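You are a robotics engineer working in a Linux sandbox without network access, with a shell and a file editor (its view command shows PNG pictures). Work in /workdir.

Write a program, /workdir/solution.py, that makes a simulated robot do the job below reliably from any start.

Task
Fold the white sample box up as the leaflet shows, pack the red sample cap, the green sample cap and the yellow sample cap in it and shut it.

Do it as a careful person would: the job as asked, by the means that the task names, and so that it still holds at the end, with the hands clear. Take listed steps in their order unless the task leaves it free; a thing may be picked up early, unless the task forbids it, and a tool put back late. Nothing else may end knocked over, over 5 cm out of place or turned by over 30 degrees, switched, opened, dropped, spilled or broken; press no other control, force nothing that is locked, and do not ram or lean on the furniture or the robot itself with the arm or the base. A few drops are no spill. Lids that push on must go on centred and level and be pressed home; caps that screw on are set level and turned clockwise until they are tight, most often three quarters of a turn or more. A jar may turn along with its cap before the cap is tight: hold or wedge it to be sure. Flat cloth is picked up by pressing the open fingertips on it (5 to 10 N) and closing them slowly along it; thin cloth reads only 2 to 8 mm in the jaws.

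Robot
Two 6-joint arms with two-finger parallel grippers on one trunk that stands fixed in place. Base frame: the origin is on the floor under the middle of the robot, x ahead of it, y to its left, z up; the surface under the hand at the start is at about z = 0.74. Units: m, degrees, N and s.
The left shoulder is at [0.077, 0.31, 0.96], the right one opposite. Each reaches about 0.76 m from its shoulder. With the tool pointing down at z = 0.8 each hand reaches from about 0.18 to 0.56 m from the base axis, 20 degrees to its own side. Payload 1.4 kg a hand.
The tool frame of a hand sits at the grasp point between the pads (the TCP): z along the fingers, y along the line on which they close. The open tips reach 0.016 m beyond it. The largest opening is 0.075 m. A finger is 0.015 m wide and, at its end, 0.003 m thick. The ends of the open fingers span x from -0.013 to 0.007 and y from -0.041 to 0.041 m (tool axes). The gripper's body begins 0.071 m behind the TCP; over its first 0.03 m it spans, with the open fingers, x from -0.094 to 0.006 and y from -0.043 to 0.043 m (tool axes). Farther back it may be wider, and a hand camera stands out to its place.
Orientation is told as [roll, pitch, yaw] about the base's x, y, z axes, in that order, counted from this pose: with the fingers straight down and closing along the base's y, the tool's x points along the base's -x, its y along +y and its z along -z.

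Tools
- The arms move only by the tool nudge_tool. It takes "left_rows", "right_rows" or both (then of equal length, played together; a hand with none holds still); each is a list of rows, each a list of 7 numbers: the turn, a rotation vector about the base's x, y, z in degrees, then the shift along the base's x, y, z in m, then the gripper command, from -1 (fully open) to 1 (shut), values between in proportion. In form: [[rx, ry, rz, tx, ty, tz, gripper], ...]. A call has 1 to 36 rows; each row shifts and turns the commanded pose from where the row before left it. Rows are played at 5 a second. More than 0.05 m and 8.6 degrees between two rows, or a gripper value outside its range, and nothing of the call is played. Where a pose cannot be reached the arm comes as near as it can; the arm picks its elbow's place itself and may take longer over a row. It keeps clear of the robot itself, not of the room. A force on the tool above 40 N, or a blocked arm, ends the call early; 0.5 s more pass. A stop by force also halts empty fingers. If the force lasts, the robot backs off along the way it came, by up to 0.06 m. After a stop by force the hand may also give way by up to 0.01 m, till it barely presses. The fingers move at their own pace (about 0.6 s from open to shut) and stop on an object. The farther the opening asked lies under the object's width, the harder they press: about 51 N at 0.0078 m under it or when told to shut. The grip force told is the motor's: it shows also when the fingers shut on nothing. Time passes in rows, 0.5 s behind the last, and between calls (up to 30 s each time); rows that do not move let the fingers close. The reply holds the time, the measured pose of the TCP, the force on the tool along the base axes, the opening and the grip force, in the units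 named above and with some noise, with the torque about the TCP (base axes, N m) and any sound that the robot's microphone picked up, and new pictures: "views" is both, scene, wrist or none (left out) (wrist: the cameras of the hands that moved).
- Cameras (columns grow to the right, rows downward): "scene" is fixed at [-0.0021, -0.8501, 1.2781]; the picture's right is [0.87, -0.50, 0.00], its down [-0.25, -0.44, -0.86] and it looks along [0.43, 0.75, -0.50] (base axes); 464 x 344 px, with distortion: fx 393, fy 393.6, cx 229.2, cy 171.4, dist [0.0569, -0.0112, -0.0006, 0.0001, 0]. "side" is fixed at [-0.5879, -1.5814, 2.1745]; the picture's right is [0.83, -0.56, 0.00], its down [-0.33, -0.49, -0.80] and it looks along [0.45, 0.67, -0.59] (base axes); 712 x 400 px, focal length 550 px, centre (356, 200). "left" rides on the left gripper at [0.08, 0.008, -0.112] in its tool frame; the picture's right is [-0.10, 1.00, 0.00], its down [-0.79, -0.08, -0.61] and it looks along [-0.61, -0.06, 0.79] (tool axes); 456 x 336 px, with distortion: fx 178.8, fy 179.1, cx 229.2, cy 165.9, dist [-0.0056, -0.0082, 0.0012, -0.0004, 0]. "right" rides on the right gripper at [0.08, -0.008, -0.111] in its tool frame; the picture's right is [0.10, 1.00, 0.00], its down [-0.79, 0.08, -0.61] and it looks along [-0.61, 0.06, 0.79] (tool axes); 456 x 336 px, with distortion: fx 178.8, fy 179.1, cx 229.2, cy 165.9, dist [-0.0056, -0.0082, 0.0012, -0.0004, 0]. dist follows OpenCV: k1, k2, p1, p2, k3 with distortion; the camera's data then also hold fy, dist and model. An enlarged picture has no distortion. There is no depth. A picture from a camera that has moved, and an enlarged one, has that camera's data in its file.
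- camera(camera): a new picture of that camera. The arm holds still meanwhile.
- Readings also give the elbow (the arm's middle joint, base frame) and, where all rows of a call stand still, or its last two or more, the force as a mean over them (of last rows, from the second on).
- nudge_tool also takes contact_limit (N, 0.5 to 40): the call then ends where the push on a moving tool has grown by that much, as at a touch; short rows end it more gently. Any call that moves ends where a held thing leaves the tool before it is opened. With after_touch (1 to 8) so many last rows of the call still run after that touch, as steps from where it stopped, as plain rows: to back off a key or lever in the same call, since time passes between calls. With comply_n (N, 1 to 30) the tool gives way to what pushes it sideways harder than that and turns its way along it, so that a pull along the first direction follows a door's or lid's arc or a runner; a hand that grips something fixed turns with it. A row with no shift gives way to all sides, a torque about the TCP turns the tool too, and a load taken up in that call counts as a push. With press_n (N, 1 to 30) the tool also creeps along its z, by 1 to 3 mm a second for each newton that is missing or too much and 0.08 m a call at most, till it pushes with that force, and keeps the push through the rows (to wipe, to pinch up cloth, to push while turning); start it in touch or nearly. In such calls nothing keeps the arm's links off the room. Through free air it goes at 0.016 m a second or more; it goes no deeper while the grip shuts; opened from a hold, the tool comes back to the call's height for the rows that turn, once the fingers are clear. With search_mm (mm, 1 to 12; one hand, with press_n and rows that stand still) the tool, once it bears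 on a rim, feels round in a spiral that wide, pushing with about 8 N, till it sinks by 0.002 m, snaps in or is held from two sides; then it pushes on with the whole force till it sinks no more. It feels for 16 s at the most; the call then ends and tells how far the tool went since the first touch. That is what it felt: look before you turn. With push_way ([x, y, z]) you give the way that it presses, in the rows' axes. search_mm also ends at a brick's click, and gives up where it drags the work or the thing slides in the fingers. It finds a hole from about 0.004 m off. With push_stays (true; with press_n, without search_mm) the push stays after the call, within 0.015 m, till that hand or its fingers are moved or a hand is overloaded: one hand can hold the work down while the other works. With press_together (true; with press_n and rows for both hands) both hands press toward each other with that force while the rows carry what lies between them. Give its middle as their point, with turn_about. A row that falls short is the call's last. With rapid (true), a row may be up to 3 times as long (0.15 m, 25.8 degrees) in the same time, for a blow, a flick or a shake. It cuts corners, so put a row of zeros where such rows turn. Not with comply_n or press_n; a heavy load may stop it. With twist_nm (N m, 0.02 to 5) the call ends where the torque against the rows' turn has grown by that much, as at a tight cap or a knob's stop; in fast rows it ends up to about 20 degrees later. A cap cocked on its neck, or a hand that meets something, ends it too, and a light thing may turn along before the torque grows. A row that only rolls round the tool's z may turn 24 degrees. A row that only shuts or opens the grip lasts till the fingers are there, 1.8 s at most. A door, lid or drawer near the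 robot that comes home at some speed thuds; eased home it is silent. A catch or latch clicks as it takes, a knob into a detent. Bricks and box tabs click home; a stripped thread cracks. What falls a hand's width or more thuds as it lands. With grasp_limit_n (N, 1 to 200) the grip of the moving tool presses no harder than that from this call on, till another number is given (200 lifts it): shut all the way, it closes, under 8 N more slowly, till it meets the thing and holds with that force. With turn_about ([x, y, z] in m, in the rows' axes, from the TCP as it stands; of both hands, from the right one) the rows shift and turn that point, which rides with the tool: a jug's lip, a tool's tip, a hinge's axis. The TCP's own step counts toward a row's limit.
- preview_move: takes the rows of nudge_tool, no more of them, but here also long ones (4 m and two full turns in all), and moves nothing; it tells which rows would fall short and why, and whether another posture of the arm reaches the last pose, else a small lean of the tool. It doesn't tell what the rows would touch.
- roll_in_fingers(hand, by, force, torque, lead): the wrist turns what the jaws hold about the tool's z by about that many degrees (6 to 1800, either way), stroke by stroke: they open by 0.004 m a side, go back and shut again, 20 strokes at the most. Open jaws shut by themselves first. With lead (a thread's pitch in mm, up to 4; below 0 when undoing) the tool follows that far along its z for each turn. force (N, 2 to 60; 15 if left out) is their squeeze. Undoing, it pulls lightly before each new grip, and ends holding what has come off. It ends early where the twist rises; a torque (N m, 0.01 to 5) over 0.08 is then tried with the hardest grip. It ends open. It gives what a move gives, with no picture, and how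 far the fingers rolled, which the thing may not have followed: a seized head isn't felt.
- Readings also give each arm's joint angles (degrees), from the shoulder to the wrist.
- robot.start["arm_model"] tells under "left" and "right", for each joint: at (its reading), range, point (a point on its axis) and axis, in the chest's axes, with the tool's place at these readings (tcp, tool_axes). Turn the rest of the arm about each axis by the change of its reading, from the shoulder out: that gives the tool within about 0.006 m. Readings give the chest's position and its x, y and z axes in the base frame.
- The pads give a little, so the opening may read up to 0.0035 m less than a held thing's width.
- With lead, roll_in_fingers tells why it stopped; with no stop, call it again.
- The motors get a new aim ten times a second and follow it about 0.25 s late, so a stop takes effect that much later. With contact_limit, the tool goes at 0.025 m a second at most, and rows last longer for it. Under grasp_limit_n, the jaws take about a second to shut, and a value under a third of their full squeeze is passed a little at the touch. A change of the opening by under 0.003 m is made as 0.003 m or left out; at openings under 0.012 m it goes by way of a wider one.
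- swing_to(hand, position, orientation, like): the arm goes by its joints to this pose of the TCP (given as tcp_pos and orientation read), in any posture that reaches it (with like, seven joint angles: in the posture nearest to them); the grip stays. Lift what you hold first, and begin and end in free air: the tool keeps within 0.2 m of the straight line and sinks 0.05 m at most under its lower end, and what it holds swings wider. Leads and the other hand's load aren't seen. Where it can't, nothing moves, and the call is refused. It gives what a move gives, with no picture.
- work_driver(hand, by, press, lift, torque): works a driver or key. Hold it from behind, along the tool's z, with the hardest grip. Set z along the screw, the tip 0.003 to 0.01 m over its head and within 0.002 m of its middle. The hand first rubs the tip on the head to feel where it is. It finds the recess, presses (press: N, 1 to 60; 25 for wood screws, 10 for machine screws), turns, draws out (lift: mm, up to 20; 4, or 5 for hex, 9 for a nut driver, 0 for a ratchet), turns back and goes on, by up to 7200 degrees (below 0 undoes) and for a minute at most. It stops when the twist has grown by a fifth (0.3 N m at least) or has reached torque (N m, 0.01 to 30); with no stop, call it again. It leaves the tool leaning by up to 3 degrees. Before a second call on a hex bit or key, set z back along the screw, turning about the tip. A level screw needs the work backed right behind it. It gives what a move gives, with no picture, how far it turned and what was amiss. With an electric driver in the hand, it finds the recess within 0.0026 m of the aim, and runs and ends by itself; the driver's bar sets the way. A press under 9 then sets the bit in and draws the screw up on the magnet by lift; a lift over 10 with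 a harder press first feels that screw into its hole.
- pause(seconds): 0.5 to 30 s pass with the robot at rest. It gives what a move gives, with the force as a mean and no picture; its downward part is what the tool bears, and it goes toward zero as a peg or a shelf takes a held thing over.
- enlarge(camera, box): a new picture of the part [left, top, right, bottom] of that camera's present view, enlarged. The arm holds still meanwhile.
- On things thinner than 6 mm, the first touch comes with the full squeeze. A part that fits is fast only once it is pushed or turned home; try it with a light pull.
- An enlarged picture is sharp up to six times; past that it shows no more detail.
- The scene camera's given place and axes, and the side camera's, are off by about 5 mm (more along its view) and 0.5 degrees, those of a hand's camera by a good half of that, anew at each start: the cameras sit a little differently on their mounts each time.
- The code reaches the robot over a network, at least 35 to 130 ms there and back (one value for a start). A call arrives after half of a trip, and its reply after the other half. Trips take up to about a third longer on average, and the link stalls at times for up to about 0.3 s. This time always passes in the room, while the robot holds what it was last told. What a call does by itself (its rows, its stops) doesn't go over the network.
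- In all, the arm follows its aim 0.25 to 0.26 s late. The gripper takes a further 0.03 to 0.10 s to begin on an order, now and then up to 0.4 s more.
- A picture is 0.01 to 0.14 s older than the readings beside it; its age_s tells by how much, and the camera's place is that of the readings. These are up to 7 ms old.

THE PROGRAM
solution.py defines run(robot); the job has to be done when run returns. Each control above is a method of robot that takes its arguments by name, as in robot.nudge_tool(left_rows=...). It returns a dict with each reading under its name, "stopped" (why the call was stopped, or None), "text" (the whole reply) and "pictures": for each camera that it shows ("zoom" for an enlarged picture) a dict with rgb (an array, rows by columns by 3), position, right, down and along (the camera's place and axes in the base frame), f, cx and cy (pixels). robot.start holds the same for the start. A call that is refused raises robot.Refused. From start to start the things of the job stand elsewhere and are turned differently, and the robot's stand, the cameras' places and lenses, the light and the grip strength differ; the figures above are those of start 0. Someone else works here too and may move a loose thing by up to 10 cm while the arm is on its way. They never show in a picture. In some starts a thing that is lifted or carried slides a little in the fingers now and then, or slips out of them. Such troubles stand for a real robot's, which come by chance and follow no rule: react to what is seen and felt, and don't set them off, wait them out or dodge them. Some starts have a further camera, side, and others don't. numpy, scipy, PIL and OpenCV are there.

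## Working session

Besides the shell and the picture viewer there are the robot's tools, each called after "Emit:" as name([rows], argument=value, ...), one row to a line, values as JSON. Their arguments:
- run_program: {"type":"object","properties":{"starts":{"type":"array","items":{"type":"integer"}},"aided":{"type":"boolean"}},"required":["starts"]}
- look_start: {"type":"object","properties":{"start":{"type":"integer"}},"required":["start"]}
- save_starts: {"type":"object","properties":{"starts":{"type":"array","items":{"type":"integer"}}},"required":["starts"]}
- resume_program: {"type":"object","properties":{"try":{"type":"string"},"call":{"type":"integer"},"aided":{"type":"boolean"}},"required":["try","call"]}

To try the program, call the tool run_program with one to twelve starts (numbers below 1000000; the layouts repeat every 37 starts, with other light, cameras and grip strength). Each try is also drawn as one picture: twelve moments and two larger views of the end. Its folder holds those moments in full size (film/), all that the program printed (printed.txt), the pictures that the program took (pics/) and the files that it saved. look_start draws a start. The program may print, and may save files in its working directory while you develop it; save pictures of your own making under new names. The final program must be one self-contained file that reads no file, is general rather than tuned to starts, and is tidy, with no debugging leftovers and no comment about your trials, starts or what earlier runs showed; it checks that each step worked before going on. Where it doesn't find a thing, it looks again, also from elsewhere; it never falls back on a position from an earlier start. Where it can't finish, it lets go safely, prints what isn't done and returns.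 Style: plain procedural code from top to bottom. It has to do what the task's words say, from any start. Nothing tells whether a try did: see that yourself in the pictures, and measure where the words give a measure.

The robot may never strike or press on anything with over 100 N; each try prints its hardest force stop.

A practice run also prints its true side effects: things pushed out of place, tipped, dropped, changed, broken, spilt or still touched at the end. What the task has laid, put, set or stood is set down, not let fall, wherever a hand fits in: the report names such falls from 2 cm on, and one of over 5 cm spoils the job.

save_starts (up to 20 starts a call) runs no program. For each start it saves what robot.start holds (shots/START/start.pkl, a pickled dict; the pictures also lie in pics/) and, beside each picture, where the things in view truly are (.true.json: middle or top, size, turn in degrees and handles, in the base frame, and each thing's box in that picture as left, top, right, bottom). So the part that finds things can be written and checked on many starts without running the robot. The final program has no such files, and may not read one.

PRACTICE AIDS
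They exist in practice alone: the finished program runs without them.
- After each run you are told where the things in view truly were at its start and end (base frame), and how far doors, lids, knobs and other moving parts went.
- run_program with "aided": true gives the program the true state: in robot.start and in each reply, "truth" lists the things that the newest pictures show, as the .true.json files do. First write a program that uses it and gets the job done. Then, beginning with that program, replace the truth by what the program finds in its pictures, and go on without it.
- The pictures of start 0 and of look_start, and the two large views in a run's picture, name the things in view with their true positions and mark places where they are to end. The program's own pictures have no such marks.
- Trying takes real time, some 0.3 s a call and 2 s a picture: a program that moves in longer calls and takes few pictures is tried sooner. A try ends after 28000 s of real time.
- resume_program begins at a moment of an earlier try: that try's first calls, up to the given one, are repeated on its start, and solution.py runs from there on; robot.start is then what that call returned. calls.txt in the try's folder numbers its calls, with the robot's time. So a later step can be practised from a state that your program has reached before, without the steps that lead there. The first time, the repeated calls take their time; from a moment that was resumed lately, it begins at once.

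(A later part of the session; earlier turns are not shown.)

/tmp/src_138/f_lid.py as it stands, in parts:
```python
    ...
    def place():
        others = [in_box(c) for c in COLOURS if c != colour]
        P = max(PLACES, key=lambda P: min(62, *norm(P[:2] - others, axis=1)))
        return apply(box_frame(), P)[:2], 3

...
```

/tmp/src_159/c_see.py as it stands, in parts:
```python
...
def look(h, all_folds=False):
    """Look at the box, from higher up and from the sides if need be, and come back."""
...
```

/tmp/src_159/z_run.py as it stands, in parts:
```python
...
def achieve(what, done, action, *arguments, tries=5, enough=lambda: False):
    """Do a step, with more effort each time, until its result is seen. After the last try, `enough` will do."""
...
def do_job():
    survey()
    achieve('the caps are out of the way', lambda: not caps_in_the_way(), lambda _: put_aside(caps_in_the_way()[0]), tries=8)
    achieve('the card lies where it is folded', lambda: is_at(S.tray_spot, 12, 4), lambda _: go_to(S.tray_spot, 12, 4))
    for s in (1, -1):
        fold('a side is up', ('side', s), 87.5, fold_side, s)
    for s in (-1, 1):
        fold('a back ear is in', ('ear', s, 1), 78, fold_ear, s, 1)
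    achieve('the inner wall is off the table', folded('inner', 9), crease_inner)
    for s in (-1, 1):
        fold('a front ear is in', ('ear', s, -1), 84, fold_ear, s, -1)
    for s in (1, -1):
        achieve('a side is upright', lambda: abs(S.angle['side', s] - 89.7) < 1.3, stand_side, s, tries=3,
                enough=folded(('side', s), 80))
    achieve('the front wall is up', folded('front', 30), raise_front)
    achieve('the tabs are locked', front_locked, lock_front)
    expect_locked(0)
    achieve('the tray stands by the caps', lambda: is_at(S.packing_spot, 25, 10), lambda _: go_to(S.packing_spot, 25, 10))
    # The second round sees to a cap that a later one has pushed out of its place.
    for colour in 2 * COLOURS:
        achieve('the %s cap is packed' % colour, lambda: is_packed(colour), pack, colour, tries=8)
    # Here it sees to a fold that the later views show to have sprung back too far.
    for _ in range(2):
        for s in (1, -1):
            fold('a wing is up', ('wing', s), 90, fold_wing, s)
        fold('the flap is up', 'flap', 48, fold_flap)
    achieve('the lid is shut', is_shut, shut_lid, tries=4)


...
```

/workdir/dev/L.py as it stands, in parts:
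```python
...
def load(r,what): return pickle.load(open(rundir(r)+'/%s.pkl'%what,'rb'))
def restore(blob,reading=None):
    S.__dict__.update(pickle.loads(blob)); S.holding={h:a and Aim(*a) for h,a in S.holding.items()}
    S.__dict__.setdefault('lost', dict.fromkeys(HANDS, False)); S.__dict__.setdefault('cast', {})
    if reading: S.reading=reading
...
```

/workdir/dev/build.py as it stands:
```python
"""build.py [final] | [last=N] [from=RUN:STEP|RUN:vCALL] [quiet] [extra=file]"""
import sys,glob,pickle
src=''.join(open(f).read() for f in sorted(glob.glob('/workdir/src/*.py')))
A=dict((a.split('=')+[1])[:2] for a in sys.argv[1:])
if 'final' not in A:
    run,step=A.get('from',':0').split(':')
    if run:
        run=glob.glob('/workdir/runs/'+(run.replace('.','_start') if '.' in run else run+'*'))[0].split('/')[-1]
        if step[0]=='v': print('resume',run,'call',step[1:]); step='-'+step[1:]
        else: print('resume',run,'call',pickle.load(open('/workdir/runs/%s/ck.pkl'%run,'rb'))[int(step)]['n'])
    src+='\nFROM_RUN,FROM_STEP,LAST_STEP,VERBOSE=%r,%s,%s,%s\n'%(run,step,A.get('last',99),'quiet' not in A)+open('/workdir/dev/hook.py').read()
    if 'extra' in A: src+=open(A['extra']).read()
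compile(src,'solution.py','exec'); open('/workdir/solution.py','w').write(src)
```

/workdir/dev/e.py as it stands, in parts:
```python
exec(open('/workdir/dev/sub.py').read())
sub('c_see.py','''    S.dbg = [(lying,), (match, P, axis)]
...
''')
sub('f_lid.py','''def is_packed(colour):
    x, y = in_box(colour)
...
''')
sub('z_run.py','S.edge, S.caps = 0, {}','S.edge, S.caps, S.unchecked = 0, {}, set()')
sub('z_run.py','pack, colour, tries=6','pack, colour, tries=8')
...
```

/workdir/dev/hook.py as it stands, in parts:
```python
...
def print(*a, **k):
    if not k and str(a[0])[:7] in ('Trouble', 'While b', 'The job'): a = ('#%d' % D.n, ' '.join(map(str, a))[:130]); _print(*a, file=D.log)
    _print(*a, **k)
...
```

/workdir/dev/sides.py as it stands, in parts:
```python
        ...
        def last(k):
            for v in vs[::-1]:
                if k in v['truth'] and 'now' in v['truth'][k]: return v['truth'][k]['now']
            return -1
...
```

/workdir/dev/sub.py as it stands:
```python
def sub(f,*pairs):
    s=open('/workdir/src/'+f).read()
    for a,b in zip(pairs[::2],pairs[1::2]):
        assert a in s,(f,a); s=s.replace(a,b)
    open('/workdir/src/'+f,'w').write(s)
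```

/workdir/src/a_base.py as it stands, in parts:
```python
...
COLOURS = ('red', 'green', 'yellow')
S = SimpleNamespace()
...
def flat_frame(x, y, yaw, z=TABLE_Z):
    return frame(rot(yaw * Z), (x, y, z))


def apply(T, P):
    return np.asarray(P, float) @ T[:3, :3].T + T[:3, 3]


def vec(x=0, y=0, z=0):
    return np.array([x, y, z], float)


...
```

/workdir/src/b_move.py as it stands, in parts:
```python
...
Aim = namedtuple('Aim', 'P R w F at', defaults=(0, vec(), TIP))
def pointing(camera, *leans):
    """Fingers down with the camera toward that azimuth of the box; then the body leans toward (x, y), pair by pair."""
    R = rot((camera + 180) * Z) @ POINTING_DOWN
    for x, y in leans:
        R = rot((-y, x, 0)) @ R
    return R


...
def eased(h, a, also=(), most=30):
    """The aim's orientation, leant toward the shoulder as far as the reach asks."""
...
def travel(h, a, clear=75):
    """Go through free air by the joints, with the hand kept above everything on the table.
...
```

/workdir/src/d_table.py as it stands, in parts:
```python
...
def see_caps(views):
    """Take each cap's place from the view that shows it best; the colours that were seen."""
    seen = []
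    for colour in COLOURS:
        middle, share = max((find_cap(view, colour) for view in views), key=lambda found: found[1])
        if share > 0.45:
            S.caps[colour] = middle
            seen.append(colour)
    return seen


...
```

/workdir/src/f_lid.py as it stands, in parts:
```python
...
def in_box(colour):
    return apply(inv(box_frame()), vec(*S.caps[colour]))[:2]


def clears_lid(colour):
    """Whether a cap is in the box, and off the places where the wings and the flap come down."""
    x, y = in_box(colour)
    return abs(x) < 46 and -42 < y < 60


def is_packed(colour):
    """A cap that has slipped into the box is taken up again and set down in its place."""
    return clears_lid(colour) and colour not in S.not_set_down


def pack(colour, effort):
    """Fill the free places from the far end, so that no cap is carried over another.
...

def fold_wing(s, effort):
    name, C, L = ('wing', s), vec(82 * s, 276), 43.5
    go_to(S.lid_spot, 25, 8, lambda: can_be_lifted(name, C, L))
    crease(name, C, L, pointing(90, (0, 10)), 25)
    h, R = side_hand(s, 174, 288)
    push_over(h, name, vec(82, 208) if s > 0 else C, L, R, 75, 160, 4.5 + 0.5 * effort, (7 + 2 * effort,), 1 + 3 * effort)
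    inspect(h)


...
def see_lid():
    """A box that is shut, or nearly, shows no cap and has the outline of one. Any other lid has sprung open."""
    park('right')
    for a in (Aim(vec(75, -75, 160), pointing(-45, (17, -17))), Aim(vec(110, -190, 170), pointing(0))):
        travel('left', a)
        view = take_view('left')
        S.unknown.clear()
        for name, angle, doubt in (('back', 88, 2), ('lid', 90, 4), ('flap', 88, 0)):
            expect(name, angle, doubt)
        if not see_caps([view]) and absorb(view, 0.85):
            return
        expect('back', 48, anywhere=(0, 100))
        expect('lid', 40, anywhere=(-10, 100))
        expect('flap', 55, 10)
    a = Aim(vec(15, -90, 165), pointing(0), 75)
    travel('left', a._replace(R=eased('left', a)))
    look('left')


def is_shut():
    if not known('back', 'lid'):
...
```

```bash
cd /workdir; for x in 347:612 309:581 312:507; do s=${x%:*}; n=${x#*:}; grep -B11 "^#$n STOP" runs/161_start$s/log.txt | grep -v "CAPS" | sed -E 's/rs=.* iw=[0-9()]* //; s/fold\/fold_wing\///' | cut -c1-140;  grep -A1 "^#$n STOP" runs/161_start$s/log.txt | tail -1 | cut -c1-140; echo; done
```

```text
  #603 crease/pinch/travel r [-92. 276.  68.] w74 F[-0.  0.  0.]
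#605 SEE r crease/pinch/look/glance ok 185/0.98 box 400,-16,178 (413,-16,178) rlw=97 llw=8
  #606 crease/pinch/settle r [-94. 276.  14.] w74 F[-0.  0. -1.]
     lag r [ 0.2 -0.7 -3.3] aim [-56. 276.  13.]
  #607 crease/pinch/settle r [-93. 276.   9.] w74 F[ 1.  0. -1.]
     lag r [-0.7  0.2  1.7] aim [-56. 276.  13.]
  #608 crease/pinch r [-94. 276.   4.] w74 F[ 0. -0.  3.]
  #609 crease/pinch r [-94. 277.  -1.] w74 F[ 3. -1. 20.]
  #610 crease/pinch r [-101.  276.   -2.] w55 F[-1.  1. 19.]
  #611 crease/pinch r [-104.  278.   -2.] w48 F[ 0. -0. 21.]
#612 STOP crease/pinch stopped in row 7 (right hand): the arm was blocked (hand on something outside); the comman
  #612 fold/fold_wing/crease/pinch r [-105.  277.   16.] w34 F[1. 0. 1.]

  #572 crease/pinch/travel r [-94. 277.  67.] w75 F[-0.  0. -0.]
#574 SEE r crease/pinch/look/glance ok 164/0.97 box 402,33,179 (414,29,180) rlw=95 llw=8
  #575 crease/pinch/settle r [-94. 277.  12.] w75 F[ 1. -0.  0.]
     lag r [-0.1 -1.1 -1.3] aim [-56. 276.  13.]
  #576 crease/pinch/settle r [-94. 277.  11.] w75 F[ 0.  0. -0.]
     lag r [ 0.5 -0.5 -0.3] aim [-56. 276.  13.]
  #577 crease/pinch r [-93. 277.   3.] w75 F[1. 0. 4.]
  #578 crease/pinch r [-93. 276.  -2.] w74 F[ 3.  1. 20.]
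  #579 crease/pinch r [-99. 277.  -3.] w57 F[-1. -0. 20.]
  #580 crease/pinch r [-102.  277.   -4.] w51 F[ 1. -1. 21.]
#581 STOP crease/pinch stopped in row 7 (right hand): the arm was blocked (hand on something outside); the comman
  #581 fold/fold_wing/crease/pinch r [-111.  276.   18.] w28 F[-0. -0.  0.]

  #496 go_to/carry l [  0. -90.  29.] w36 F[-1. -0. -0.]
  #497 go_to/carry l [ -0. -90.  97.] w36 F[-1.  0. -0.]
#499 SEE l go_to/carry/look/glance ok 287/0.87 box 407,32,180 (392,27,180) rs=90 ls=90 rfe=90 rbe=93 lfe=90 lbe=84 fw=90 wt=82 iw=97
  #500 side_hand/park/travel l [ 129. -348.  197.] w75 F[-0.  1. -1.]
  #501 side_hand/hold/travel r [  0. 291.  74.] w0 F[ 1. -0.  0.]
#503 SEE r side_hand/hold/look/glance ok 246/0.69 box 409,34,180 (392,27,180) rs=90 ls=90 rfe=90 rbe=93 lfe=90 lbe=84 fw=90 wt=82 iw=97
  #504 side_hand/hold r [ -1. 292.  12.] w0 F[-1. -0.  1.]
  #505 side_hand/hold r [  0. 292.   3.] w0 F[2. 1. 2.]
  #506 side_hand/hold r [  1. 295.   2.] w0 F[-0.  0. 27.]
#507 STOP push_over/travel stopped in row 2 (right hand): the force on the tool passed its limit at 40 N (the reading
  #507 fold/fold_wing/push_over/travel l [ 127. -348.  197.] w75 F[-0. -0.  0.]
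```

```bash
cd /workdir; cat > /tmp/caps.py <<'E'
exec(open('/workdir/dev/L.py').read())
def boxcaps(T):
    if not T or '' not in T: return None
    B=inv(flat_frame(*np.array(T['']['centre'][:2])*1000,T['']['yaw']))
    return {c:apply(B,np.array(T[c+' sample cap']['centre'])*1000)[:2].round(0) for c in COLOURS if c+' sample cap' in T}
for run in sys.argv[1:]:
    V=load(run,'views'); ck=load(run,'ck'); last={}
    print(run)
    for v in V:
        if v['n']<ck[15]['n']: continue
        c=boxcaps(v['truth'])
        if not c: continue
        for k,p in c.items():
            if norm(p)<100 and (k not in last or norm(p-last[k])>2.5):
                last[k]=p; print('  ',v['n'],v['stack'][-40:],k,p)
E
python3 /tmp/caps.py 161.312 161.309; cat > /tmp/caps2.py <<'E'
exec(open('/tmp/caps.py').read().split('for run in')[0])
for d in sorted(glob.glob('runs/161_*')+glob.glob('runs/155_*')+glob.glob('runs/149_*')):
    V=pickle.load(open(d+'/views.pkl','rb')); ck=pickle.load(open(d+'/ck.pkl','rb')); last={}; w={}
    if 27 not in ck: continue
    for v in V:
        if ck[15]['n']<v['n']<ck[27]['n']+30:
            last.update(boxcaps(v['truth']) or {}); w.update({k:v['truth'][k]['now'] for k in('rlw','llw') if k in v['truth']})
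    restore(ck[27]['S']); P=np.array(list(last.values())); E=np.array([in_box(c) for c in COLOURS])
    n=open(d+'/log.txt').read().split('the lid is shut x')[-1][0]
    print(d[5:],'true x %3.0f %3.0f y %3.0f %3.0f | est x %3.0f %3.0f'%(P[:,0].min(),P[:,0].max(),P[:,1].min(),P[:,1].max(),E[:,0].min(),E[:,0].max()),'wings %.0f %.0f'%(w['llw'],w['rlw']),'gap %3.0f %3.0f'%(82-43.5*np.sin(np.radians(w['llw']-90))-29+P[:,0].min(),82-43.5*np.sin(np.radians(w['rlw']-90))-29-P[:,0].max()),'x',n)
E
python3 /tmp/caps2.py
```

```text
161.312
   411 pack/move_cap/look/glance/take_view red [-1. 44.]
   420 pack/move_cap/set_down/glance/take_view red [ 2. 42.]
   433 pack/move_cap/look/glance/take_view green [ 34. -17.]
   442 pack/move_cap/set_down/glance/take_view green [ 40. -23.]
   476 pack/move_cap/look/glance/take_view yellow [-38. -21.]
   485 pack/move_cap/set_down/glance/take_view yellow [-36. -23.]
   515 fold/recover/overlook/take_view red [ 9. 41.]
   515 fold/recover/overlook/take_view green [ 50. -24.]
   515 fold/recover/overlook/take_view yellow [-24. -26.]
   741 is_shut/see_lid/take_view green [ 46. -26.]
161.309
   446 pack/move_cap/look/glance/take_view red [ 2. 43.]
   468 pack/move_cap/look/glance/take_view green [-35. -19.]
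   477 pack/move_cap/set_down/glance/take_view green [-33. -22.]
   490 pack/move_cap/look/glance/take_view yellow [ 38. -22.]
   513 d_wing/go_to/carry/look/glance/take_view yellow [ 36. -20.]
   571 ease/pinch/inspect/look/glance/take_view red [ 2. 46.]
155_start206 true x -31  35 y -23  40 | est x -28  40 wings 95 95 gap  18  14 x 1
155_start223 true x -35  37 y -23  40 | est x -29  43 wings 95 96 gap  14  12 x 1
155_start224 true x -32  37 y -20  42 | est x -30  39 wings 96 93 gap  17  14 x 1
155_start225 true x -34  35 y -21  45 | est x -29  41 wings 96 96 gap  15  13 x 1
155_start226 true x -33  37 y -22  41 | est x -31  40 wings 95 94 gap  16  13 x 1
155_start227 true x -33  39 y -19  46 | est x -29  44 wings 95 94 gap  16  11 x 1
155_start228 true x -32  41 y -23  42 | est x -28  47 wings 91 95 gap  20   8 x 1
155_start229 true x -35  35 y -23  41 | est x -31  38 wings 101 97 gap  10  13 x 1
155_start230 true x -37  34 y -20  43 | est x -37  35 wings 95 95 gap  12  15 x 1
155_start231 true x -33  37 y -22  42 | est x -31  39 wings 94 95 gap  17  12 x 1
155_start232 true x -34  34 y -22  42 | est x -28  41 wings 91 96 gap  18  15 x 1
155_start233 true x -34  37 y -23  46 | est x -30  41 wings 96 96 gap  15  11 x 1
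161_start309 true x -32  38 y -23  45 | est x -26  48 wings 99 95 gap  14  11 x 1
161_start312 true x -24  50 y -26  41 | est x -11  64 wings 96 101 gap  24  -5 x 3
161_start320 true x -33  37 y -20  43 | est x -26  45 wings 97 96 gap  15  12 x 1
161_start322 true x -34  36 y -21  44 | est x -20  50 wings 91 96 gap  18  13 x 1
161_start324 true x -37  37 y -21  41 | est x -28  46 wings 95 95 gap  12  12 x 1
161_start347 true x -36  39 y -22  42 | est x -36  38 wings 101 96 gap   9   9 x 4
161_start361 true x -36  38 y -21  41 | est x -30  45 wings 94 98 gap  14   9 x 1
161_start384 true x -37  34 y -23  42 | est x -32  38 wings 95 91 gap  13  18 x 1
```

```bash
cd /workdir; cat > /tmp/caps3.py <<'E'
import re,glob,collections,numpy as np
E=collections.defaultdict(list)
for f in glob.glob('runs/161_*/log.txt')+glob.glob('runs/155_*/log.txt')+glob.glob('runs/149_*/log.txt'):
    on=False; last=None
    for l in open(f):
        if l.startswith('==== step 15'): on=True
        if not on: continue
        m=re.match(r'#(\d+) SEE (\w) (\S+) ok \S+ box (-?\d+),(-?\d+),(\d+) \((-?\d+),(-?\d+),(\d+)\)',l)
        if m: last=m; continue
        m=re.match(r'#(\d+) CAPS(.*)',l)
        if m and last and last[1]==m[1]:
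            b=np.array(list(map(float,last.groups()[3:])))
            for c,x,y,X,Y in re.findall(r'(\w+) \[ *(-?\d+)\. +(-?\d+)\.\]\[ *(-?\d+)\. +(-?\d+)\.\]',m[2]):
                e=np.array([float(x),float(y)])-b[:2]; t=np.array([float(X),float(Y)])-b[3:5]
                if np.abs(t).max()<70: E[last[2]+' '+'/'.join(last[3].split('/')[-5:-1])].append(t-e)
for k,v in sorted(E.items()):
    v=np.array(v); print('%-50s n=%3d mean %s sd %s max %s'%(k,len(v),v.mean(0).round(1),v.std(0).round(1),np.abs(v).max(0)))
E
python3 /tmp/caps3.py; sed -n 447,530p src/c_see.py
```

```text
l fold/fold_flap/hold/look                         n= 27 mean [-2.1 -1.7] sd [0.8 0.6] max [4. 3.]
l fold/recover                                     n= 21 mean [-0.8 -0.3] sd [1.  2.1] max [3. 4.]
l fold_wing/go_to/carry/look                       n=129 mean [-1.   1.7] sd [0.8 1. ] max [3. 4.]
l fold_wing/side_hand/hold/look                    n= 33 mean [-2.2 -2.6] sd [0.8 0.7] max [4. 4.]
l pack/move_cap/look                               n= 57 mean [-1.7  0.5] sd [1.1 1. ] max [6. 4.]
l pack/move_cap/set_down                           n=164 mean [-1.7  1. ] sd [1.7 1.3] max [5. 4.]
l recover                                          n= 15 mean [-7.3 -3.4] sd [8.7 4.4] max [25. 16.]
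l shut_lid/go_to/carry/look                        n= 63 mean [-0.8  1.7] sd [0.9 1.2] max [3. 4.]
l shut_lid/steady_tray/look                        n= 99 mean [0.4 1.5] sd [0.8 0.9] max [2. 3.]
r fold/fold_wing/push_over/look                    n=  1 mean [0. 0.] sd [0. 0.] max [0. 0.]
r fold_flap/crease/pinch/look                      n= 20 mean [-0.8 -5.4] sd [0.9 0.7] max [3. 6.]
r fold_wing/side_hand/hold/look                    n= 96 mean [-1.1 -3.6] sd [1.5 2.7] max [4. 9.]
r shut_lid/lift_lid/inspect/look                   n= 89 mean [-0.6 -2.6] sd [0.8 1.5] max [3. 6.]
r shut_lid/lift_lid/look                           n= 88 mean [-1.5 -3.4] sd [1.3 3.1] max [ 4. 11.]
    look(h, all_folds=True)


def colour_mask(view, colour):
    R, G, B = view.rgb.transpose(2, 0, 1)
    mask = {'red': (R > 40) & (R - G > 0.42 * R) & (np.abs(G - B) < 0.26 * (R - B)),
            'green': (G > 25) & (G - R > 0.15 * G) & (G - B > 0.2 * G),
            'yellow': (R > 50) & (G - B > 0.46 * R) & (G > 0.66 * R) & (G < 1.1 * R)}[colour]
    return cv2.morphologyEx((mask & (view.hidden == 0)).astype(np.uint8), cv2.MORPH_CLOSE, np.ones((3, 3), np.uint8))


def fit_cap(eye, rays, f):
    """A cap's middle from the rays that graze it, and how much of it is seen. Its size helps to tell how far it is.

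    The cap's outer wall takes on the table's colour, so an outline that falls short there counts for little.
    """
    def ends(z):
        return [(eye + rays * (z + up - eye[2]) / rays[:, 2:])[:, :2] for up in (1, CAP_HEIGHT)]

    P = vec(*np.vstack(ends(S.estimate[3])).mean(0), S.estimate[3])
    for scale in (20, 20, 12, 8, 5, 3, 2, 2, 2, 2):
        (low, high), pixel, drop = ends(P[2]), norm(P - eye) / f, eye[2] - P[2]
        t = np.clip(((P[:2] - low) * (high - low)).sum(1) / (((high - low) ** 2).sum(1) + 1e-6), 0, 1)
        d = low + t[:, None] * (high - low) - P[:2]
        r, n = norm(d, axis=1) - CAP_RADIUS + pixel, unit(d)
        wall_missed = (t < 0.9) & (r < -pixel)
        w = np.where(wall_missed, 0.03, 1) / (1 + (r / scale) ** 2) ** 2
        J = np.c_[n, np.full(len(n), CAP_RADIUS / drop)]
        prior = vec(0.5, 0.5, (w.sum() + 1) * (0.075 * scale * pixel) ** 2)
        step = np.linalg.solve(J.T @ (J * w[:, None]) + np.diag(prior), J.T @ (w * r) - prior * (P[2] - S.estimate[3]) * Z)
        P = P + vec(*step[:2]) + min(step[2] / drop, 0.3) * (eye - P)
    close = np.abs(r) < 1.5 + 1.2 * pixel
    share = len(np.unique(np.arctan2(*n[close].T) // (np.pi / 12))) / 24
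    return P[:2], share * (close.mean() > 0.4 and pixel < 4.2 and abs(P[2] - S.estimate[3]) < 15)


def rays_through(view, U):
    K = np.array([[view.f, 0, view.cx], [0, view.fy, view.cy], [0, 0, 1]])
    flat = cv2.undistortPoints(U[:, None], K, np.array(view.dist, float))[:, 0]
    return np.c_[flat, np.ones(len(U))] @ camera_pose(view)[:3, :3].T


def find_cap(view, colour):
    """The best of the patches of that colour that are shaped like a cap."""
    C, best = camera_pose(view), (None, 0)
    covered = cv2.dilate(view.hidden, np.ones((5, 5), np.uint8))
    for contour in cv2.findContours(colour_mask(view, colour), cv2.RETR_EXTERNAL, cv2.CHAIN_APPROX_NONE)[0]:
        U = contour[:, 0].astype(float)
        U = U[(sample(covered, U + 2, 1) + sample(covered, U - 2, 1)) < 0.01]
        if len(U) < 20:
            continue
        rays = rays_through(view, U)
        if rays[:, 2].max() < -0.1:
            middle, share = fit_cap(C[:3, 3], rays, view.f)
            if middle[0] > S.edge and share > best[1]:
                best = middle, share
    return best


def cap_on_rim(view, colour):
    """The middle and the axis of a cap that stands on its rim; None if one that lies flat fits the picture as well."""
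    C, mask = camera_pose(view), colour_mask(view, colour)
    rims = np.array([(CAP_RADIUS * c, CAP_RADIUS * s, z * CAP_HEIGHT / 2)
                     for c, s in zip(*cos_sin(np.arange(0, 360, 15))) for z in (1, -1)])

    def shape(P):
        hull = cv2.convexHull((project(view, apply(inv(C), P)) * 16).round().astype(np.int32))
        return (cv2.fillConvexPoly(0 * mask, hull, 1, shift=4) > 0) & (view.hidden == 0)

    def middle(image, z):
        ray = rays_through(view, np.argwhere(image).mean(0)[None, ::-1])[0]
        return ray * (z - C[2, 3]) / ray[2]

    def fit(points):
        P = vec(*S.caps[colour], S.estimate[3] + points[:, 2].max())
        for _ in range(3):
            seen = shape(P + points)
            P = P + middle(patch, P[2]) - middle(seen if seen.any() else patch, P[2])
        return (seen & patch).sum() / (seen | patch).sum(), P

    nearby = mask * shape(vec(*S.caps[colour], S.estimate[3] + 30) + 2 * rims)
    if nearby.sum() < 100:
        return None
    contour = max(cv2.findContours(nearby, cv2.RETR_EXTERNAL, cv2.CHAIN_APPROX_NONE)[0], key=cv2.contourArea)
```

```bash
cd /workdir; grep -A16 "^#507 STOP" runs/161_start312/log.txt | sed -E 's/rs=.* iw=[0-9()]* ?//' | cut -c1-200 | head -14; python3 - <<'E'
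exec(open('/workdir/dev/L.py').read())
rows=load('161.312','rows')
for i,(n,name,st,kw,r,est,ang,sent) in enumerate(rows[:-1]):
    if 504<=n<=509: print(n,r['clock'],r['right_tcp_pos'],r['right_orientation'],r['right_contact_force'],r['right_joint angles'],r['stopped'])
E
```

```text
#507 STOP fold/fold_wing/push_over/travel stopped in row 2 (right hand): the force on the tool passed its limit at 40 N (the reading
  #507 fold/fold_wing/push_over/travel l [ 127. -348.  197.] w75 F[-0. -0.  0.]
#507 Trouble before a wing is up: stopped in row 2 (right hand): the force on the tool passed its limit at 40 N (the readings are from 
  #508 fold/recover/back_off l [ 127. -348.  197.] w75 F[ 1. -0. -0.]
  #509 fold/recover/back_off l [ 127. -348.  197.] w75 F[ 1.  0. -0.]
  #510 fold/recover/back_off r [  0. 294.   4.] w0 F[1. 0. 1.]
  #511 fold/recover/back_off r [  0. 296.  96.] w0 F[ 1.  0. -0.]
  #512 fold/recover/overlook/travel l [ 137. -297.  204.] w75 F[-1. -0.  0.]
  #513 SWING fold/recover/overlook/travel/take_stock l [ 0.  0. -1.]
  #516 fold/recover/overlook/travel r [137. 120. 199.] w74 F[ 1.  1. -0.]
  #517 SWING fold/recover/overlook/travel/take_stock r [ 1. -1. -1.]
  #520 fold/recover/overlook/travel r [144. 414. 205.] w74 F[ 0. -1. -1.]
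  #523 fold/recover/overlook/travel l [ 139. -151.  204.] w75 F[ 0.  1. -1.]
#515 SEE l fold/recover/find_box ok 229/0.90 box 397,29,181 (387,27,181) 
504 768.1 [0.3921, -0.2689, 0.7684] [25.4, 3.7, 1.5] [0.8, 0.3, 1.4] [-5.7, 44.2, 0.0, 99.0, 43.8, 65.3, -8.0] None
505 769.7 [0.3912, -0.269, 0.7595] [25.0, 4.2, 1.6] [-1.5, -0.6, 1.5] [-5.5, 45.6, 0.0, 99.0, 43.0, 65.8, -7.9] None
506 771.1 [0.3903, -0.2717, 0.7582] [24.3, 4.3, 1.6] [0.1, 0.0, 26.9] [-5.7, 45.6, 0.0, 99.1, 42.9, 66.5, -8.0] None
507 772.0 [0.3867, -0.2666, 0.7634] [26.1, 5.4, 1.0] [0.7, -0.3, 0.6] [-5.7, 45.4, 0.0, 99.1, 44.2, 64.8, -7.4] stopped in row 2 (right hand): the force on the tool passed its limit at 40 N (the readings are from after the stop); the commanded pose is now the measured one
508 773.4 [0.39, -0.2694, 0.7611] [25.0, 4.6, 1.1] [-0.1, 0.0, 0.0] [-5.7, 45.4, 0.0, 99.1, 43.3, 65.7, -7.5] None
509 774.3 [0.39, -0.2694, 0.761] [25.0, 4.6, 1.1] [0.0, 0.2, -0.3] [-5.7, 45.4, 0.0, 99.1, 43.3, 65.7, -7.5] None
```

```bash
cd /workdir; python3 - <<'E'
exec(open('/workdir/dev/sub.py').read())
sub('f_lid.py','''def clears_lid(colour):
    """Whether a cap is in the box, and off the places where the wings and the flap come down."""
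    x, y = in_box(colour)
    return abs(x) < 46 and -42 < y < 60


def is_packed(colour):
    """A cap that has slipped into the box is taken up again and set down in its place."""
    return clears_lid(colour) and colour not in S.not_set_down
''','''def is_packed(colour, slack=0):
    """Whether a cap was set down in the box, and lies off the places where the wings and the flap come down."""
    x, y = in_box(colour)
    return abs(x) < 46 + slack and -42 - slack < y < 60 + slack and colour not in S.not_set_down


def look_into_box():
    a = Aim(vec(15, -90, 165), pointing(0), 75)
    travel('left', a._replace(R=eased('left', a)))
    look('left')


def all_packed():
    look_into_box()
    return all(map(is_packed, COLOURS))
''','''def fold_wing(s, effort):''','''def repack(effort):
    pack(min(COLOURS, key=is_packed), effort)


def fold_wing(s, effort):''',
'''    a = Aim(vec(15, -90, 165), pointing(0), 75)
    travel('left', a._replace(R=eased('left', a)))
    look('left')


def is_shut''','''    look_into_box()


def is_shut''')
sub('z_run.py','''    # The second round sees to a cap that a later one has pushed out of its place.
    for colour in 2 * COLOURS:
''','''    for colour in COLOURS:
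''','''    # Here it sees to a fold that the later views show to have sprung back too far.
    for _ in range(2):
''','''    # The second round sees to a cap that has slid meanwhile, and to a fold that has sprung back too far.
    for _ in range(2):
        achieve("the caps are out of the lid's way", all_packed, repack, tries=6,
                enough=lambda: all(is_packed(colour, 15) for colour in COLOURS))
''')
E
grep -n "clears_lid" src/*.py; cat dev/sub.py; python3 dev/build.py quiet
```

```text
def sub(f,*pairs):
    s=open('/workdir/src/'+f).read()
    for a,b in zip(pairs[::2],pairs[1::2]):
        assert a in s,(f,a); s=s.replace(a,b)
    open('/workdir/src/'+f,'w').write(s)
```

```bash
cd /workdir; python3 dev/build.py from=161.312:22
```

```text
resume 161_start312 call 553
```

Emit:
resume_program(try="161_start312", call=553, aided=true)

```text
start 312: the program ran to its end; ended at 1171 s after 203 calls; force stops 1, the hardest at 40 N; side effects: none; picture: runs/163_start312/film.png
truly, at the start (base frame, m): white sample box middle [0.478, -0.183, 0.741], turned 148.0 degrees; red sample cap middle [0.429, 0.175, 0.753], turned 64.0 degrees; white sample box inside top [0.477, -0.184, 0.743], turned 148.0 degrees; green sample cap middle [0.59, 0.108, 0.753], turned 26.0 degrees; yellow sample cap middle [0.749, 0.17, 0.753], turned -100.0 degrees; white paste jar middle [0.385, 0.465, 0.759], turned -90.0 degrees; white sample box right side middle [0.383, -0.123, 0.741], turned to 0.0 degrees (shut 90.0, open 0.0); white sample box right back ear middle [0.321, -0.222, 0.741], turned to 0.0 degrees (shut 90.0, open 0.0); white sample box right front ear middle [0.446, -0.024, 0.741], turned to -0.0 degrees (shut 90.0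, open 0.0); white sample box back wall middle [0.415, -0.282, 0.741], turned to -0.0 degrees (shut 90.0, open 0.0); purple paste jar middle [0.385, 0.295, 0.759], turned -90.0 degrees; white sample box right lid wing middle [0.268, -0.325, 0.741], turned to 0.0 degrees (shut 90.0, open 0.0); white sample box front wall middle [0.541, -0.084, 0.741], turned to -0.0 degrees (shut 90.0, open 0.0); white sample box wall top middle [0.556, -0.059, 0.741], turned to -0.0 degrees (shut 90.0, open 0.0); white sample box inner wall middle [0.571, -0.035, 0.741], turned to -0.0 degrees (shut 90.0, open 0.0); white sample box lid middle [0.356, -0.377, 0.741], turned to -0.0 degrees (shut 90.0, open 0.0)
truly, at the end (base frame, m): white sample box middle [0.396, 0.03, 0.741], turned 176.0 degrees; white sample box inside top [0.396, 0.029, 0.743], turned 176.0 degrees; green sample cap middle [0.358, 0.056, 0.756], turned 2.0 degrees; yellow sample cap middle [0.422, 0.053, 0.756], turned -7.0 degrees; white sample box wall top middle [0.402, 0.119, 0.793], turned to 82.5 degrees (shut 90.0, open 0.0); white sample box right front ear middle [0.345, 0.122, 0.767], turned to 89.6 degrees (shut 90.0, open 0.0); white sample box right lid wing middle [0.318, 0.031, 0.769], turned to 100.6 degrees (shut 90.0, open 0.0); white sample box right side middle [0.31, 0.036, 0.767], turned to 90.3 degrees (shut 90.0, open 0.0); white sample box lid middle [0.396, 0.023, 0.789], turned to 94.4 degrees (shut 90.0, open 0.0); white sample box inner wall middle [0.402, 0.115, 0.768], turned to 96.7 degrees (shut 90.0, open 0.0); white sample box front wall middle [0.402, 0.122, 0.767], turned to 89.5 degrees (shut 90.0, open 0.0); white sample box lid flap middle [0.402, 0.11, 0.765], turned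 to 85.4 degrees (shut 90.0, open 0.0); white sample box left front ear middle [0.459, 0.115, 0.767], turned to 89.6 degrees (shut 90.0, open 0.0); white sample box right back ear middle [0.332, -0.053, 0.767], turned to 91.0 degrees (shut 90.0, open 0.0); white sample box left lid wing middle [0.478, 0.02, 0.769], turned to 89.9 degrees (shut 90.0, open 0.0); white sample box back wall middle [0.39, -0.062, 0.767], turned to 87.8 degrees (shut 90.0, open 0.0)
truly, parts that move: white sample box right side turns from 90 (shut) to 0 (open) degrees: 0 at the start, -2.4 to 161.1 on the way, 90.3 at the end; white sample box right back ear turns from 90 (shut) to 0 (open) degrees: 0 at the start, -78.8 to 172 on the way, 91 at the end; white sample box right front ear turns from 90 (shut) to 0 (open) degrees: -0 at the start, -78.9 to 172 on the way, 89.6 at the end; white sample box back wall turns from 90 (shut) to 0 (open) degrees: -0 at the start, -2 to 90.5 on the way, 87.8 at the end; white sample box right lid wing turns from 90 (shut) to 0 (open) degrees: 0 at the start, -1.1 to 172 on the way, 100.6 at the end; white sample box front wall turns from 90 (shut) to 0 (open) degrees: -0 at the start, -0.3 to 90.7 on the way, 89.5 at the end; white sample box wall top turns from 90 (shut) to 0 (open) degrees: -0 at the start, -0.1 to 97.5 on the way, 82.5 at the end; white sample box inner wall turns from 90 (shut) to 0 (open) degrees: -0 at the start, -0.3 to 110.2 on the way, 96.7 at the end
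22@553 the caps are out of the lid's way x1: box 408,-11,180 (391,-17,180) rs=90 ls=90 rfe=90 rbe=93 lfe=90 lbe=83 fw=90 wt=82 iw=97 rlw=101
23@597 a wing is up x0: box 408,-11,180 (391,-17,180) rs=90 ls=90 rfe=90 rbe=93 lfe=90 lbe=83 fw=90 wt=82 iw=97 rlw=101
24@597 a wing is up x1: box 412,28,177 (395,23,177) rs=90 ls=90 rfe=90 rbe=93 lfe=90 lbe=84 fw=90 wt=82 iw=97 rlw=101 llw=91
25@653 the flap is up x1: box 411,26,177 (395,20,177) rs=90 ls=90 rfe=90 rbe=93 lfe=90 lbe=84 fw=90 wt=82 iw=97 lf=60 rlw=101 llw=90
26@692 the lid is shut x1: box 411,35,177 (396,30,176) rs=90 ls=90 rfe=90 rbe=93 lfe=90 lbe=84 fw=90 wt=82 iw=97 bw=88 l=94 lf=88(85) rlw=100 llw=90
The box is folded, packed and shut.
calls 756 clock 1170.7
```

```bash
cd /workdir; grep -h "CAPS" -B1 runs/163_start312/log.txt | grep -A1 "look_into_box" | sed -E 's/rs=.*//' | cut -c1-150; python3 dev/build.py final; python3 -m pyflakes solution.py 2>&1 | head; grep -n "open(\|pickle\|truth\|DEV" solution.py | head; wc -l solution.py; awk 'length>130' solution.py | wc -l; cp solution.py /tmp/solution_164.py; rm -rf /tmp/src_164; cp -r src /tmp/src_164; ls runs | sed -E 's/.*start//' | sort -nu | awk '$1>=400' | tr '\n' ' '
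```

```text
#556 SEE l all_packed/look_into_box/look/glance ok 240/0.73 box 404,33,181 (388,27,180) 
#556 CAPS red [396.  -9.][380. -14.] green [353.  53.][338.  50.] yellow [426.  59.][411.  53.]
--
#597 SEE l all_packed/look_into_box/look/glance ok 250/0.72 box 408,-11,180 (391,-17,180) 
#597 CAPS red [399. -55.][383. -60.] green [368.  11.][352.   7.] yellow [430.  14.][415.   7.]
python3.13: No module named pyflakes
2095 solution.py
1
```

Emit:
run_program(starts=[421,435,407,411,416,418,423,428,432,434,438,441])

```text
start 421: the program ran to its end; ended at 1178 s after 740 calls; force stops 0; side effects: none; picture: runs/164_start421/film.png
truly, at the start (base frame, m): white sample box middle [0.401, -0.303, 0.741], turned 148.0 degrees; red sample cap middle [0.294, 0.035, 0.753], turned 8.0 degrees; white sample box inside top [0.4, -0.304, 0.743], turned 148.0 degrees; green sample cap middle [0.428, 0.095, 0.753], turned -134.0 degrees; yellow sample cap middle [0.552, 0.027, 0.753], turned -62.0 degrees; white sample box back wall middle [0.34, -0.402, 0.741], turned to -0.0 degrees (shut 90.0, open 0.0); white paste jar middle [0.285, 0.365, 0.759], turned -90.0 degrees; white sample box left back ear middle [0.435, -0.461, 0.741], turned to 0.0 degrees (shut 90.0, open 0.0); white sample box right back ear middle [0.244, -0.343, 0.741], turned to 0.0 degrees (shut 90.0, open 0.0); white sample box left side middle [0.497, -0.361, 0.741], turned to 0.0 degrees (shut 90.0, open 0.0); white sample box right side middle [0.305, -0.244, 0.741], turned to 0.0 degrees (shut 90.0, open 0.0); white sample box lid middle [0.281, -0.498, 0.741], turned to 0.0 degrees (shut 90.0, open 0.0); teal box middle [0.47, 0.28, 0.767], turned -90.0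 degrees; white sample box front wall middle [0.462, -0.203, 0.741], turned to -0.0 degrees (shut 90.0, open 0.0); white sample box left lid wing middle [0.366, -0.554, 0.741], turned to 0.0 degrees (shut 90.0, open 0.0); white sample box right lid wing middle [0.192, -0.447, 0.741], turned to 0.0 degrees (shut 90.0, open 0.0)
truly, at the end (base frame, m): white sample box middle [0.416, -0.04, 0.741], turned 180.0 degrees; red sample cap middle [0.415, -0.082, 0.756], turned 3.0 degrees; white sample box inside top [0.415, -0.042, 0.743], turned 180.0 degrees; green sample cap middle [0.38, -0.021, 0.756], turned -57.0 degrees; yellow sample cap middle [0.45, -0.021, 0.756], turned -40.0 degrees; white sample box wall top middle [0.416, 0.048, 0.793], turned to 82.3 degrees (shut 90.0, open 0.0); white sample box right front ear middle [0.359, 0.048, 0.767], turned to 89.6 degrees (shut 90.0, open 0.0); white sample box right lid wing middle [0.335, -0.044, 0.769], turned to 94.1 degrees (shut 90.0, open 0.0); white sample box right side middle [0.329, -0.04, 0.767], turned to 90.7 degrees (shut 90.0, open 0.0); white sample box lid middle [0.415, -0.047, 0.789], turned to 94.5 degrees (shut 90.0, open 0.0); white sample box inner wall middle [0.416, 0.044, 0.768], turned to 96.8 degrees (shut 90.0, open 0.0); white sample box front wall middle [0.416, 0.051, 0.767], turned to 89.5 degrees (shut 90.0, open 0.0); white sample box lid flap middle [0.416, 0.04, 0.765], turned to 85.3 degrees (shut 90.0, open 0.0); white sample box left front ear middle [0.473, 0.048, 0.767], turned to 89.6 degrees (shut 90.0, open 0.0); white sample box right back ear middle [0.358, -0.129, 0.767], turned to 89.5 degrees (shut 90.0, open 0.0); white sample box left lid wing middle [0.496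, -0.045, 0.769], turned to 95.0 degrees (shut 90.0, open 0.0)
truly, parts that move: white sample box back wall turns from 90 (shut) to 0 (open) degrees: -0 at the start, -2.1 to 90.6 on the way, 87.7 at the end; white sample box left back ear turns from 90 (shut) to 0 (open) degrees: 0 at the start, -78.7 to 161.9 on the way, 89.5 at the end; white sample box right back ear turns from 90 (shut) to 0 (open) degrees: 0 at the start, -78.8 to 172 on the way, 89.5 at the end; white sample box left side turns from 90 (shut) to 0 (open) degrees: 0 at the start, 0 to 161.1 on the way, 90.4 at the end; white sample box right side turns from 90 (shut) to 0 (open) degrees: 0 at the start, -0.1 to 161.1 on the way, 90.7 at the end; white sample box lid turns from 90 (shut) to 0 (open) degrees: 0 at the start, -1.2 to 94.5 on the way, 94.5 at the end; white sample box front wall turns from 90 (shut) to 0 (open) degrees: -0 at the start, -0.6 to 90.8 on the way, 89.5 at the end; white sample box left lid wing turns from 90 (shut) to 0 (open) degrees: 0 at the start, 0 to 172 on the way, 95 at the end
The box is folded, packed and shut.

start 435: the program ran to its end; ended at 1146 s after 718 calls; force stops 0; side effects: none; picture: runs/164_start435/film.png
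truly, at the start (base frame, m): white sample box middle [0.467, -0.303, 0.741], turned -174.0 degrees; red sample cap middle [0.346, 0.013, 0.753], turned -53.0 degrees; white sample box inside top [0.467, -0.304, 0.743], turned -174.0 degrees; green sample cap middle [0.433, 0.003, 0.753], turned 96.0 degrees; yellow sample cap middle [0.419, 0.108, 0.753], turned -60.0 degrees; white paste jar middle [0.335, 0.365, 0.759], turned -90.0 degrees; white sample box right front ear middle [0.344, -0.197, 0.741], turned to -0.0 degrees (shut 90.0, open 0.0); white sample box right side middle [0.355, -0.314, 0.741], turned to 0.0 degrees (shut 90.0, open 0.0); white sample box front wall middle [0.455, -0.186, 0.741], turned to -0.0 degrees (shut 90.0, open 0.0); white sample box wall top middle [0.452, -0.157, 0.741], turned to -0.0 degrees (shut 90.0, open 0.0); purple paste jar middle [0.335, 0.195, 0.759], turned -90.0 degrees; white sample box right back ear middle [0.367, -0.43, 0.741], turned to 0.0 degrees (shut 90.0, open 0.0); white sample box inner wall middle [0.45, -0.129, 0.741], turned to 0.0 degrees (shut 90.0, open 0.0); white sample box back wall middle [0.478, -0.419, 0.741], turned to -0.0 degrees (shut 90.0, open 0.0); teal box middle [0.52, 0.28, 0.767], turned -90.0 degrees; white sample box left front ear middle [0.567, -0.175, 0.741], turned to -0.0 degrees (shut 90.0, open 0.0)
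truly, at the end (base frame, m): white sample box middle [0.394, -0.039, 0.741], turned -179.0 degrees; red sample cap middle [0.395, -0.082, 0.756], turned -84.0 degrees; white sample box inside top [0.395, -0.041, 0.743], turned -179.0 degrees; green sample cap middle [0.357, -0.018, 0.756], turned 70.0 degrees; yellow sample cap middle [0.43, -0.018, 0.756], turned 80.0 degrees; white sample box wall top middle [0.393, 0.049, 0.793], turned to 82.2 degrees (shut 90.0, open 0.0); white sample box right front ear middle [0.336, 0.048, 0.767], turned to 89.6 degrees (shut 90.0, open 0.0); white sample box right side middle [0.308, -0.041, 0.767], turned to 90.4 degrees (shut 90.0, open 0.0); white sample box right lid wing middle [0.314, -0.045, 0.769], turned to 95.4 degrees (shut 90.0, open 0.0); white sample box lid middle [0.395, -0.046, 0.789], turned to 94.5 degrees (shut 90.0, open 0.0); white sample box inner wall middle [0.393, 0.045, 0.768], turned to 96.9 degrees (shut 90.0, open 0.0); white sample box front wall middle [0.393, 0.052, 0.767], turned to 89.5 degrees (shut 90.0, open 0.0); white sample box lid flap middle [0.393, 0.041, 0.765], turned to 85.3 degrees (shut 90.0, open 0.0); white sample box left front ear middle [0.45, 0.05, 0.767], turned to 89.6 degrees (shut 90.0, open 0.0); white sample box right back ear middle [0.338, -0.129, 0.767], turned to 89.5 degrees (shut 90.0, open 0.0); purple paste jar middle [0.335, 0.195, 0.759], turned -90.0 degrees
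truly, parts that move: white sample box right front ear turns from 90 (shut) to 0 (open) degrees: -0 at the start, -78.6 to 172 on the way, 89.6 at the end; white sample box right side turns from 90 (shut) to 0 (open) degrees: 0 at the start, 0 to 161.1 on the way, 90.4 at the end; white sample box front wall turns from 90 (shut) to 0 (open) degrees: -0 at the start, -0.7 to 90.8 on the way, 89.5 at the end; white sample box wall top turns from 90 (shut) to 0 (open) degrees: -0 at the start, -0 to 97.9 on the way, 82.2 at the end; white sample box right back ear turns from 90 (shut) to 0 (open) degrees: 0 at the start, -78.6 to 172 on the way, 89.5 at the end; white sample box inner wall turns from 90 (shut) to 0 (open) degrees: 0 at the start, -0.1 to 109.3 on the way, 96.9 at the end; white sample box back wall turns from 90 (shut) to 0 (open) degrees: -0 at the start, -2.1 to 90.6 on the way, 87.7 at the end; white sample box left front ear turns from 90 (shut) to 0 (open) degrees: -0 at the start, -78.5 to 171.9 on the way, 89.6 at the end
The box is folded, packed and shut.

start 407: the program ran to its end; ended at 1141 s after 740 calls; force stops 0; side effects: none; picture: runs/164_start407/film.png
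truly, at the start (base frame, m): white sample box middle [0.533, -0.187, 0.741], turned 173.0 degrees; red sample cap middle [0.353, 0.183, 0.753], turned 56.0 degrees; white sample box inside top [0.533, -0.189, 0.743], turned 173.0 degrees; green sample cap middle [0.356, 0.006, 0.753], turned -33.0 degrees; yellow sample cap middle [0.591, 0.193, 0.753], turned -134.0 degrees; white sample box right side middle [0.422, -0.173, 0.741], turned to 0.0 degrees (shut 90.0, open 0.0); purple paste jar middle [0.335, 0.295, 0.759], turned -90.0 degrees; white sample box right front ear middle [0.438, -0.056, 0.741], turned to -0.0 degrees (shut 90.0, open 0.0); white sample box right back ear middle [0.407, -0.289, 0.741], turned to 0.0 degrees (shut 90.0, open 0.0); white sample box inner wall middle [0.556, -0.014, 0.741], turned to 0.0 degrees (shut 90.0, open 0.0); white sample box wall top middle [0.552, -0.042, 0.741], turned to -0.0 degrees (shut 90.0, open 0.0); white sample box front wall middle [0.549, -0.071, 0.741], turned to -0.0 degrees (shut 90.0, open 0.0); white sample box back wall middle [0.518, -0.304, 0.741], turned to -0.0 degrees (shut 90.0, open 0.0); white sample box right lid wing middle [0.402, -0.405, 0.741], turned to 0.0 degrees (shut 90.0, open 0.0); white sample box lid middle [0.504, -0.415, 0.741], turned to 0.0 degrees (shut 90.0, open 0.0); teal box middle [0.52, 0.38, 0.767], turned -90.0 degrees
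truly, at the end (base frame, m): white sample box middle [0.399, 0.031, 0.741], turned 175.0 degrees; red sample cap middle [0.394, -0.01, 0.756], turned -4.0 degrees; white sample box inside top [0.399, 0.029, 0.743], turned 175.0 degrees; green sample cap middle [0.362, 0.055, 0.756], turned -2.0 degrees; yellow sample cap middle [0.434, 0.048, 0.756], turned -147.0 degrees; white sample box wall top middle [0.406, 0.119, 0.793], turned to 80.0 degrees (shut 90.0, open 0.0); white sample box right front ear middle [0.349, 0.123, 0.767], turned to 89.6 degrees (shut 90.0, open 0.0); white sample box right lid wing middle [0.321, 0.033, 0.773], turned to 101.7 degrees (shut 90.0, open 0.0); white sample box right side middle [0.312, 0.038, 0.767], turned to 90.0 degrees (shut 90.0, open 0.0); white sample box lid flap middle [0.405, 0.111, 0.771], turned to 87.3 degrees (shut 90.0, open 0.0); white sample box inner wall middle [0.405, 0.115, 0.769], turned to 99.1 degrees (shut 90.0, open 0.0); white sample box lid middle [0.398, 0.024, 0.792], turned to 92.4 degrees (shut 90.0, open 0.0); white sample box front wall middle [0.406, 0.122, 0.767], turned to 89.5 degrees (shut 90.0, open 0.0); white sample box left front ear middle [0.463, 0.114, 0.767], turned to 89.6 degrees (shut 90.0, open 0.0); white sample box right back ear middle [0.334, -0.052, 0.767], turned to 90.7 degrees (shut 90.0, open 0.0); white sample box left lid wing middle [0.478, 0.021, 0.772], turned to 95.3 degrees (shut 90.0, open 0.0)
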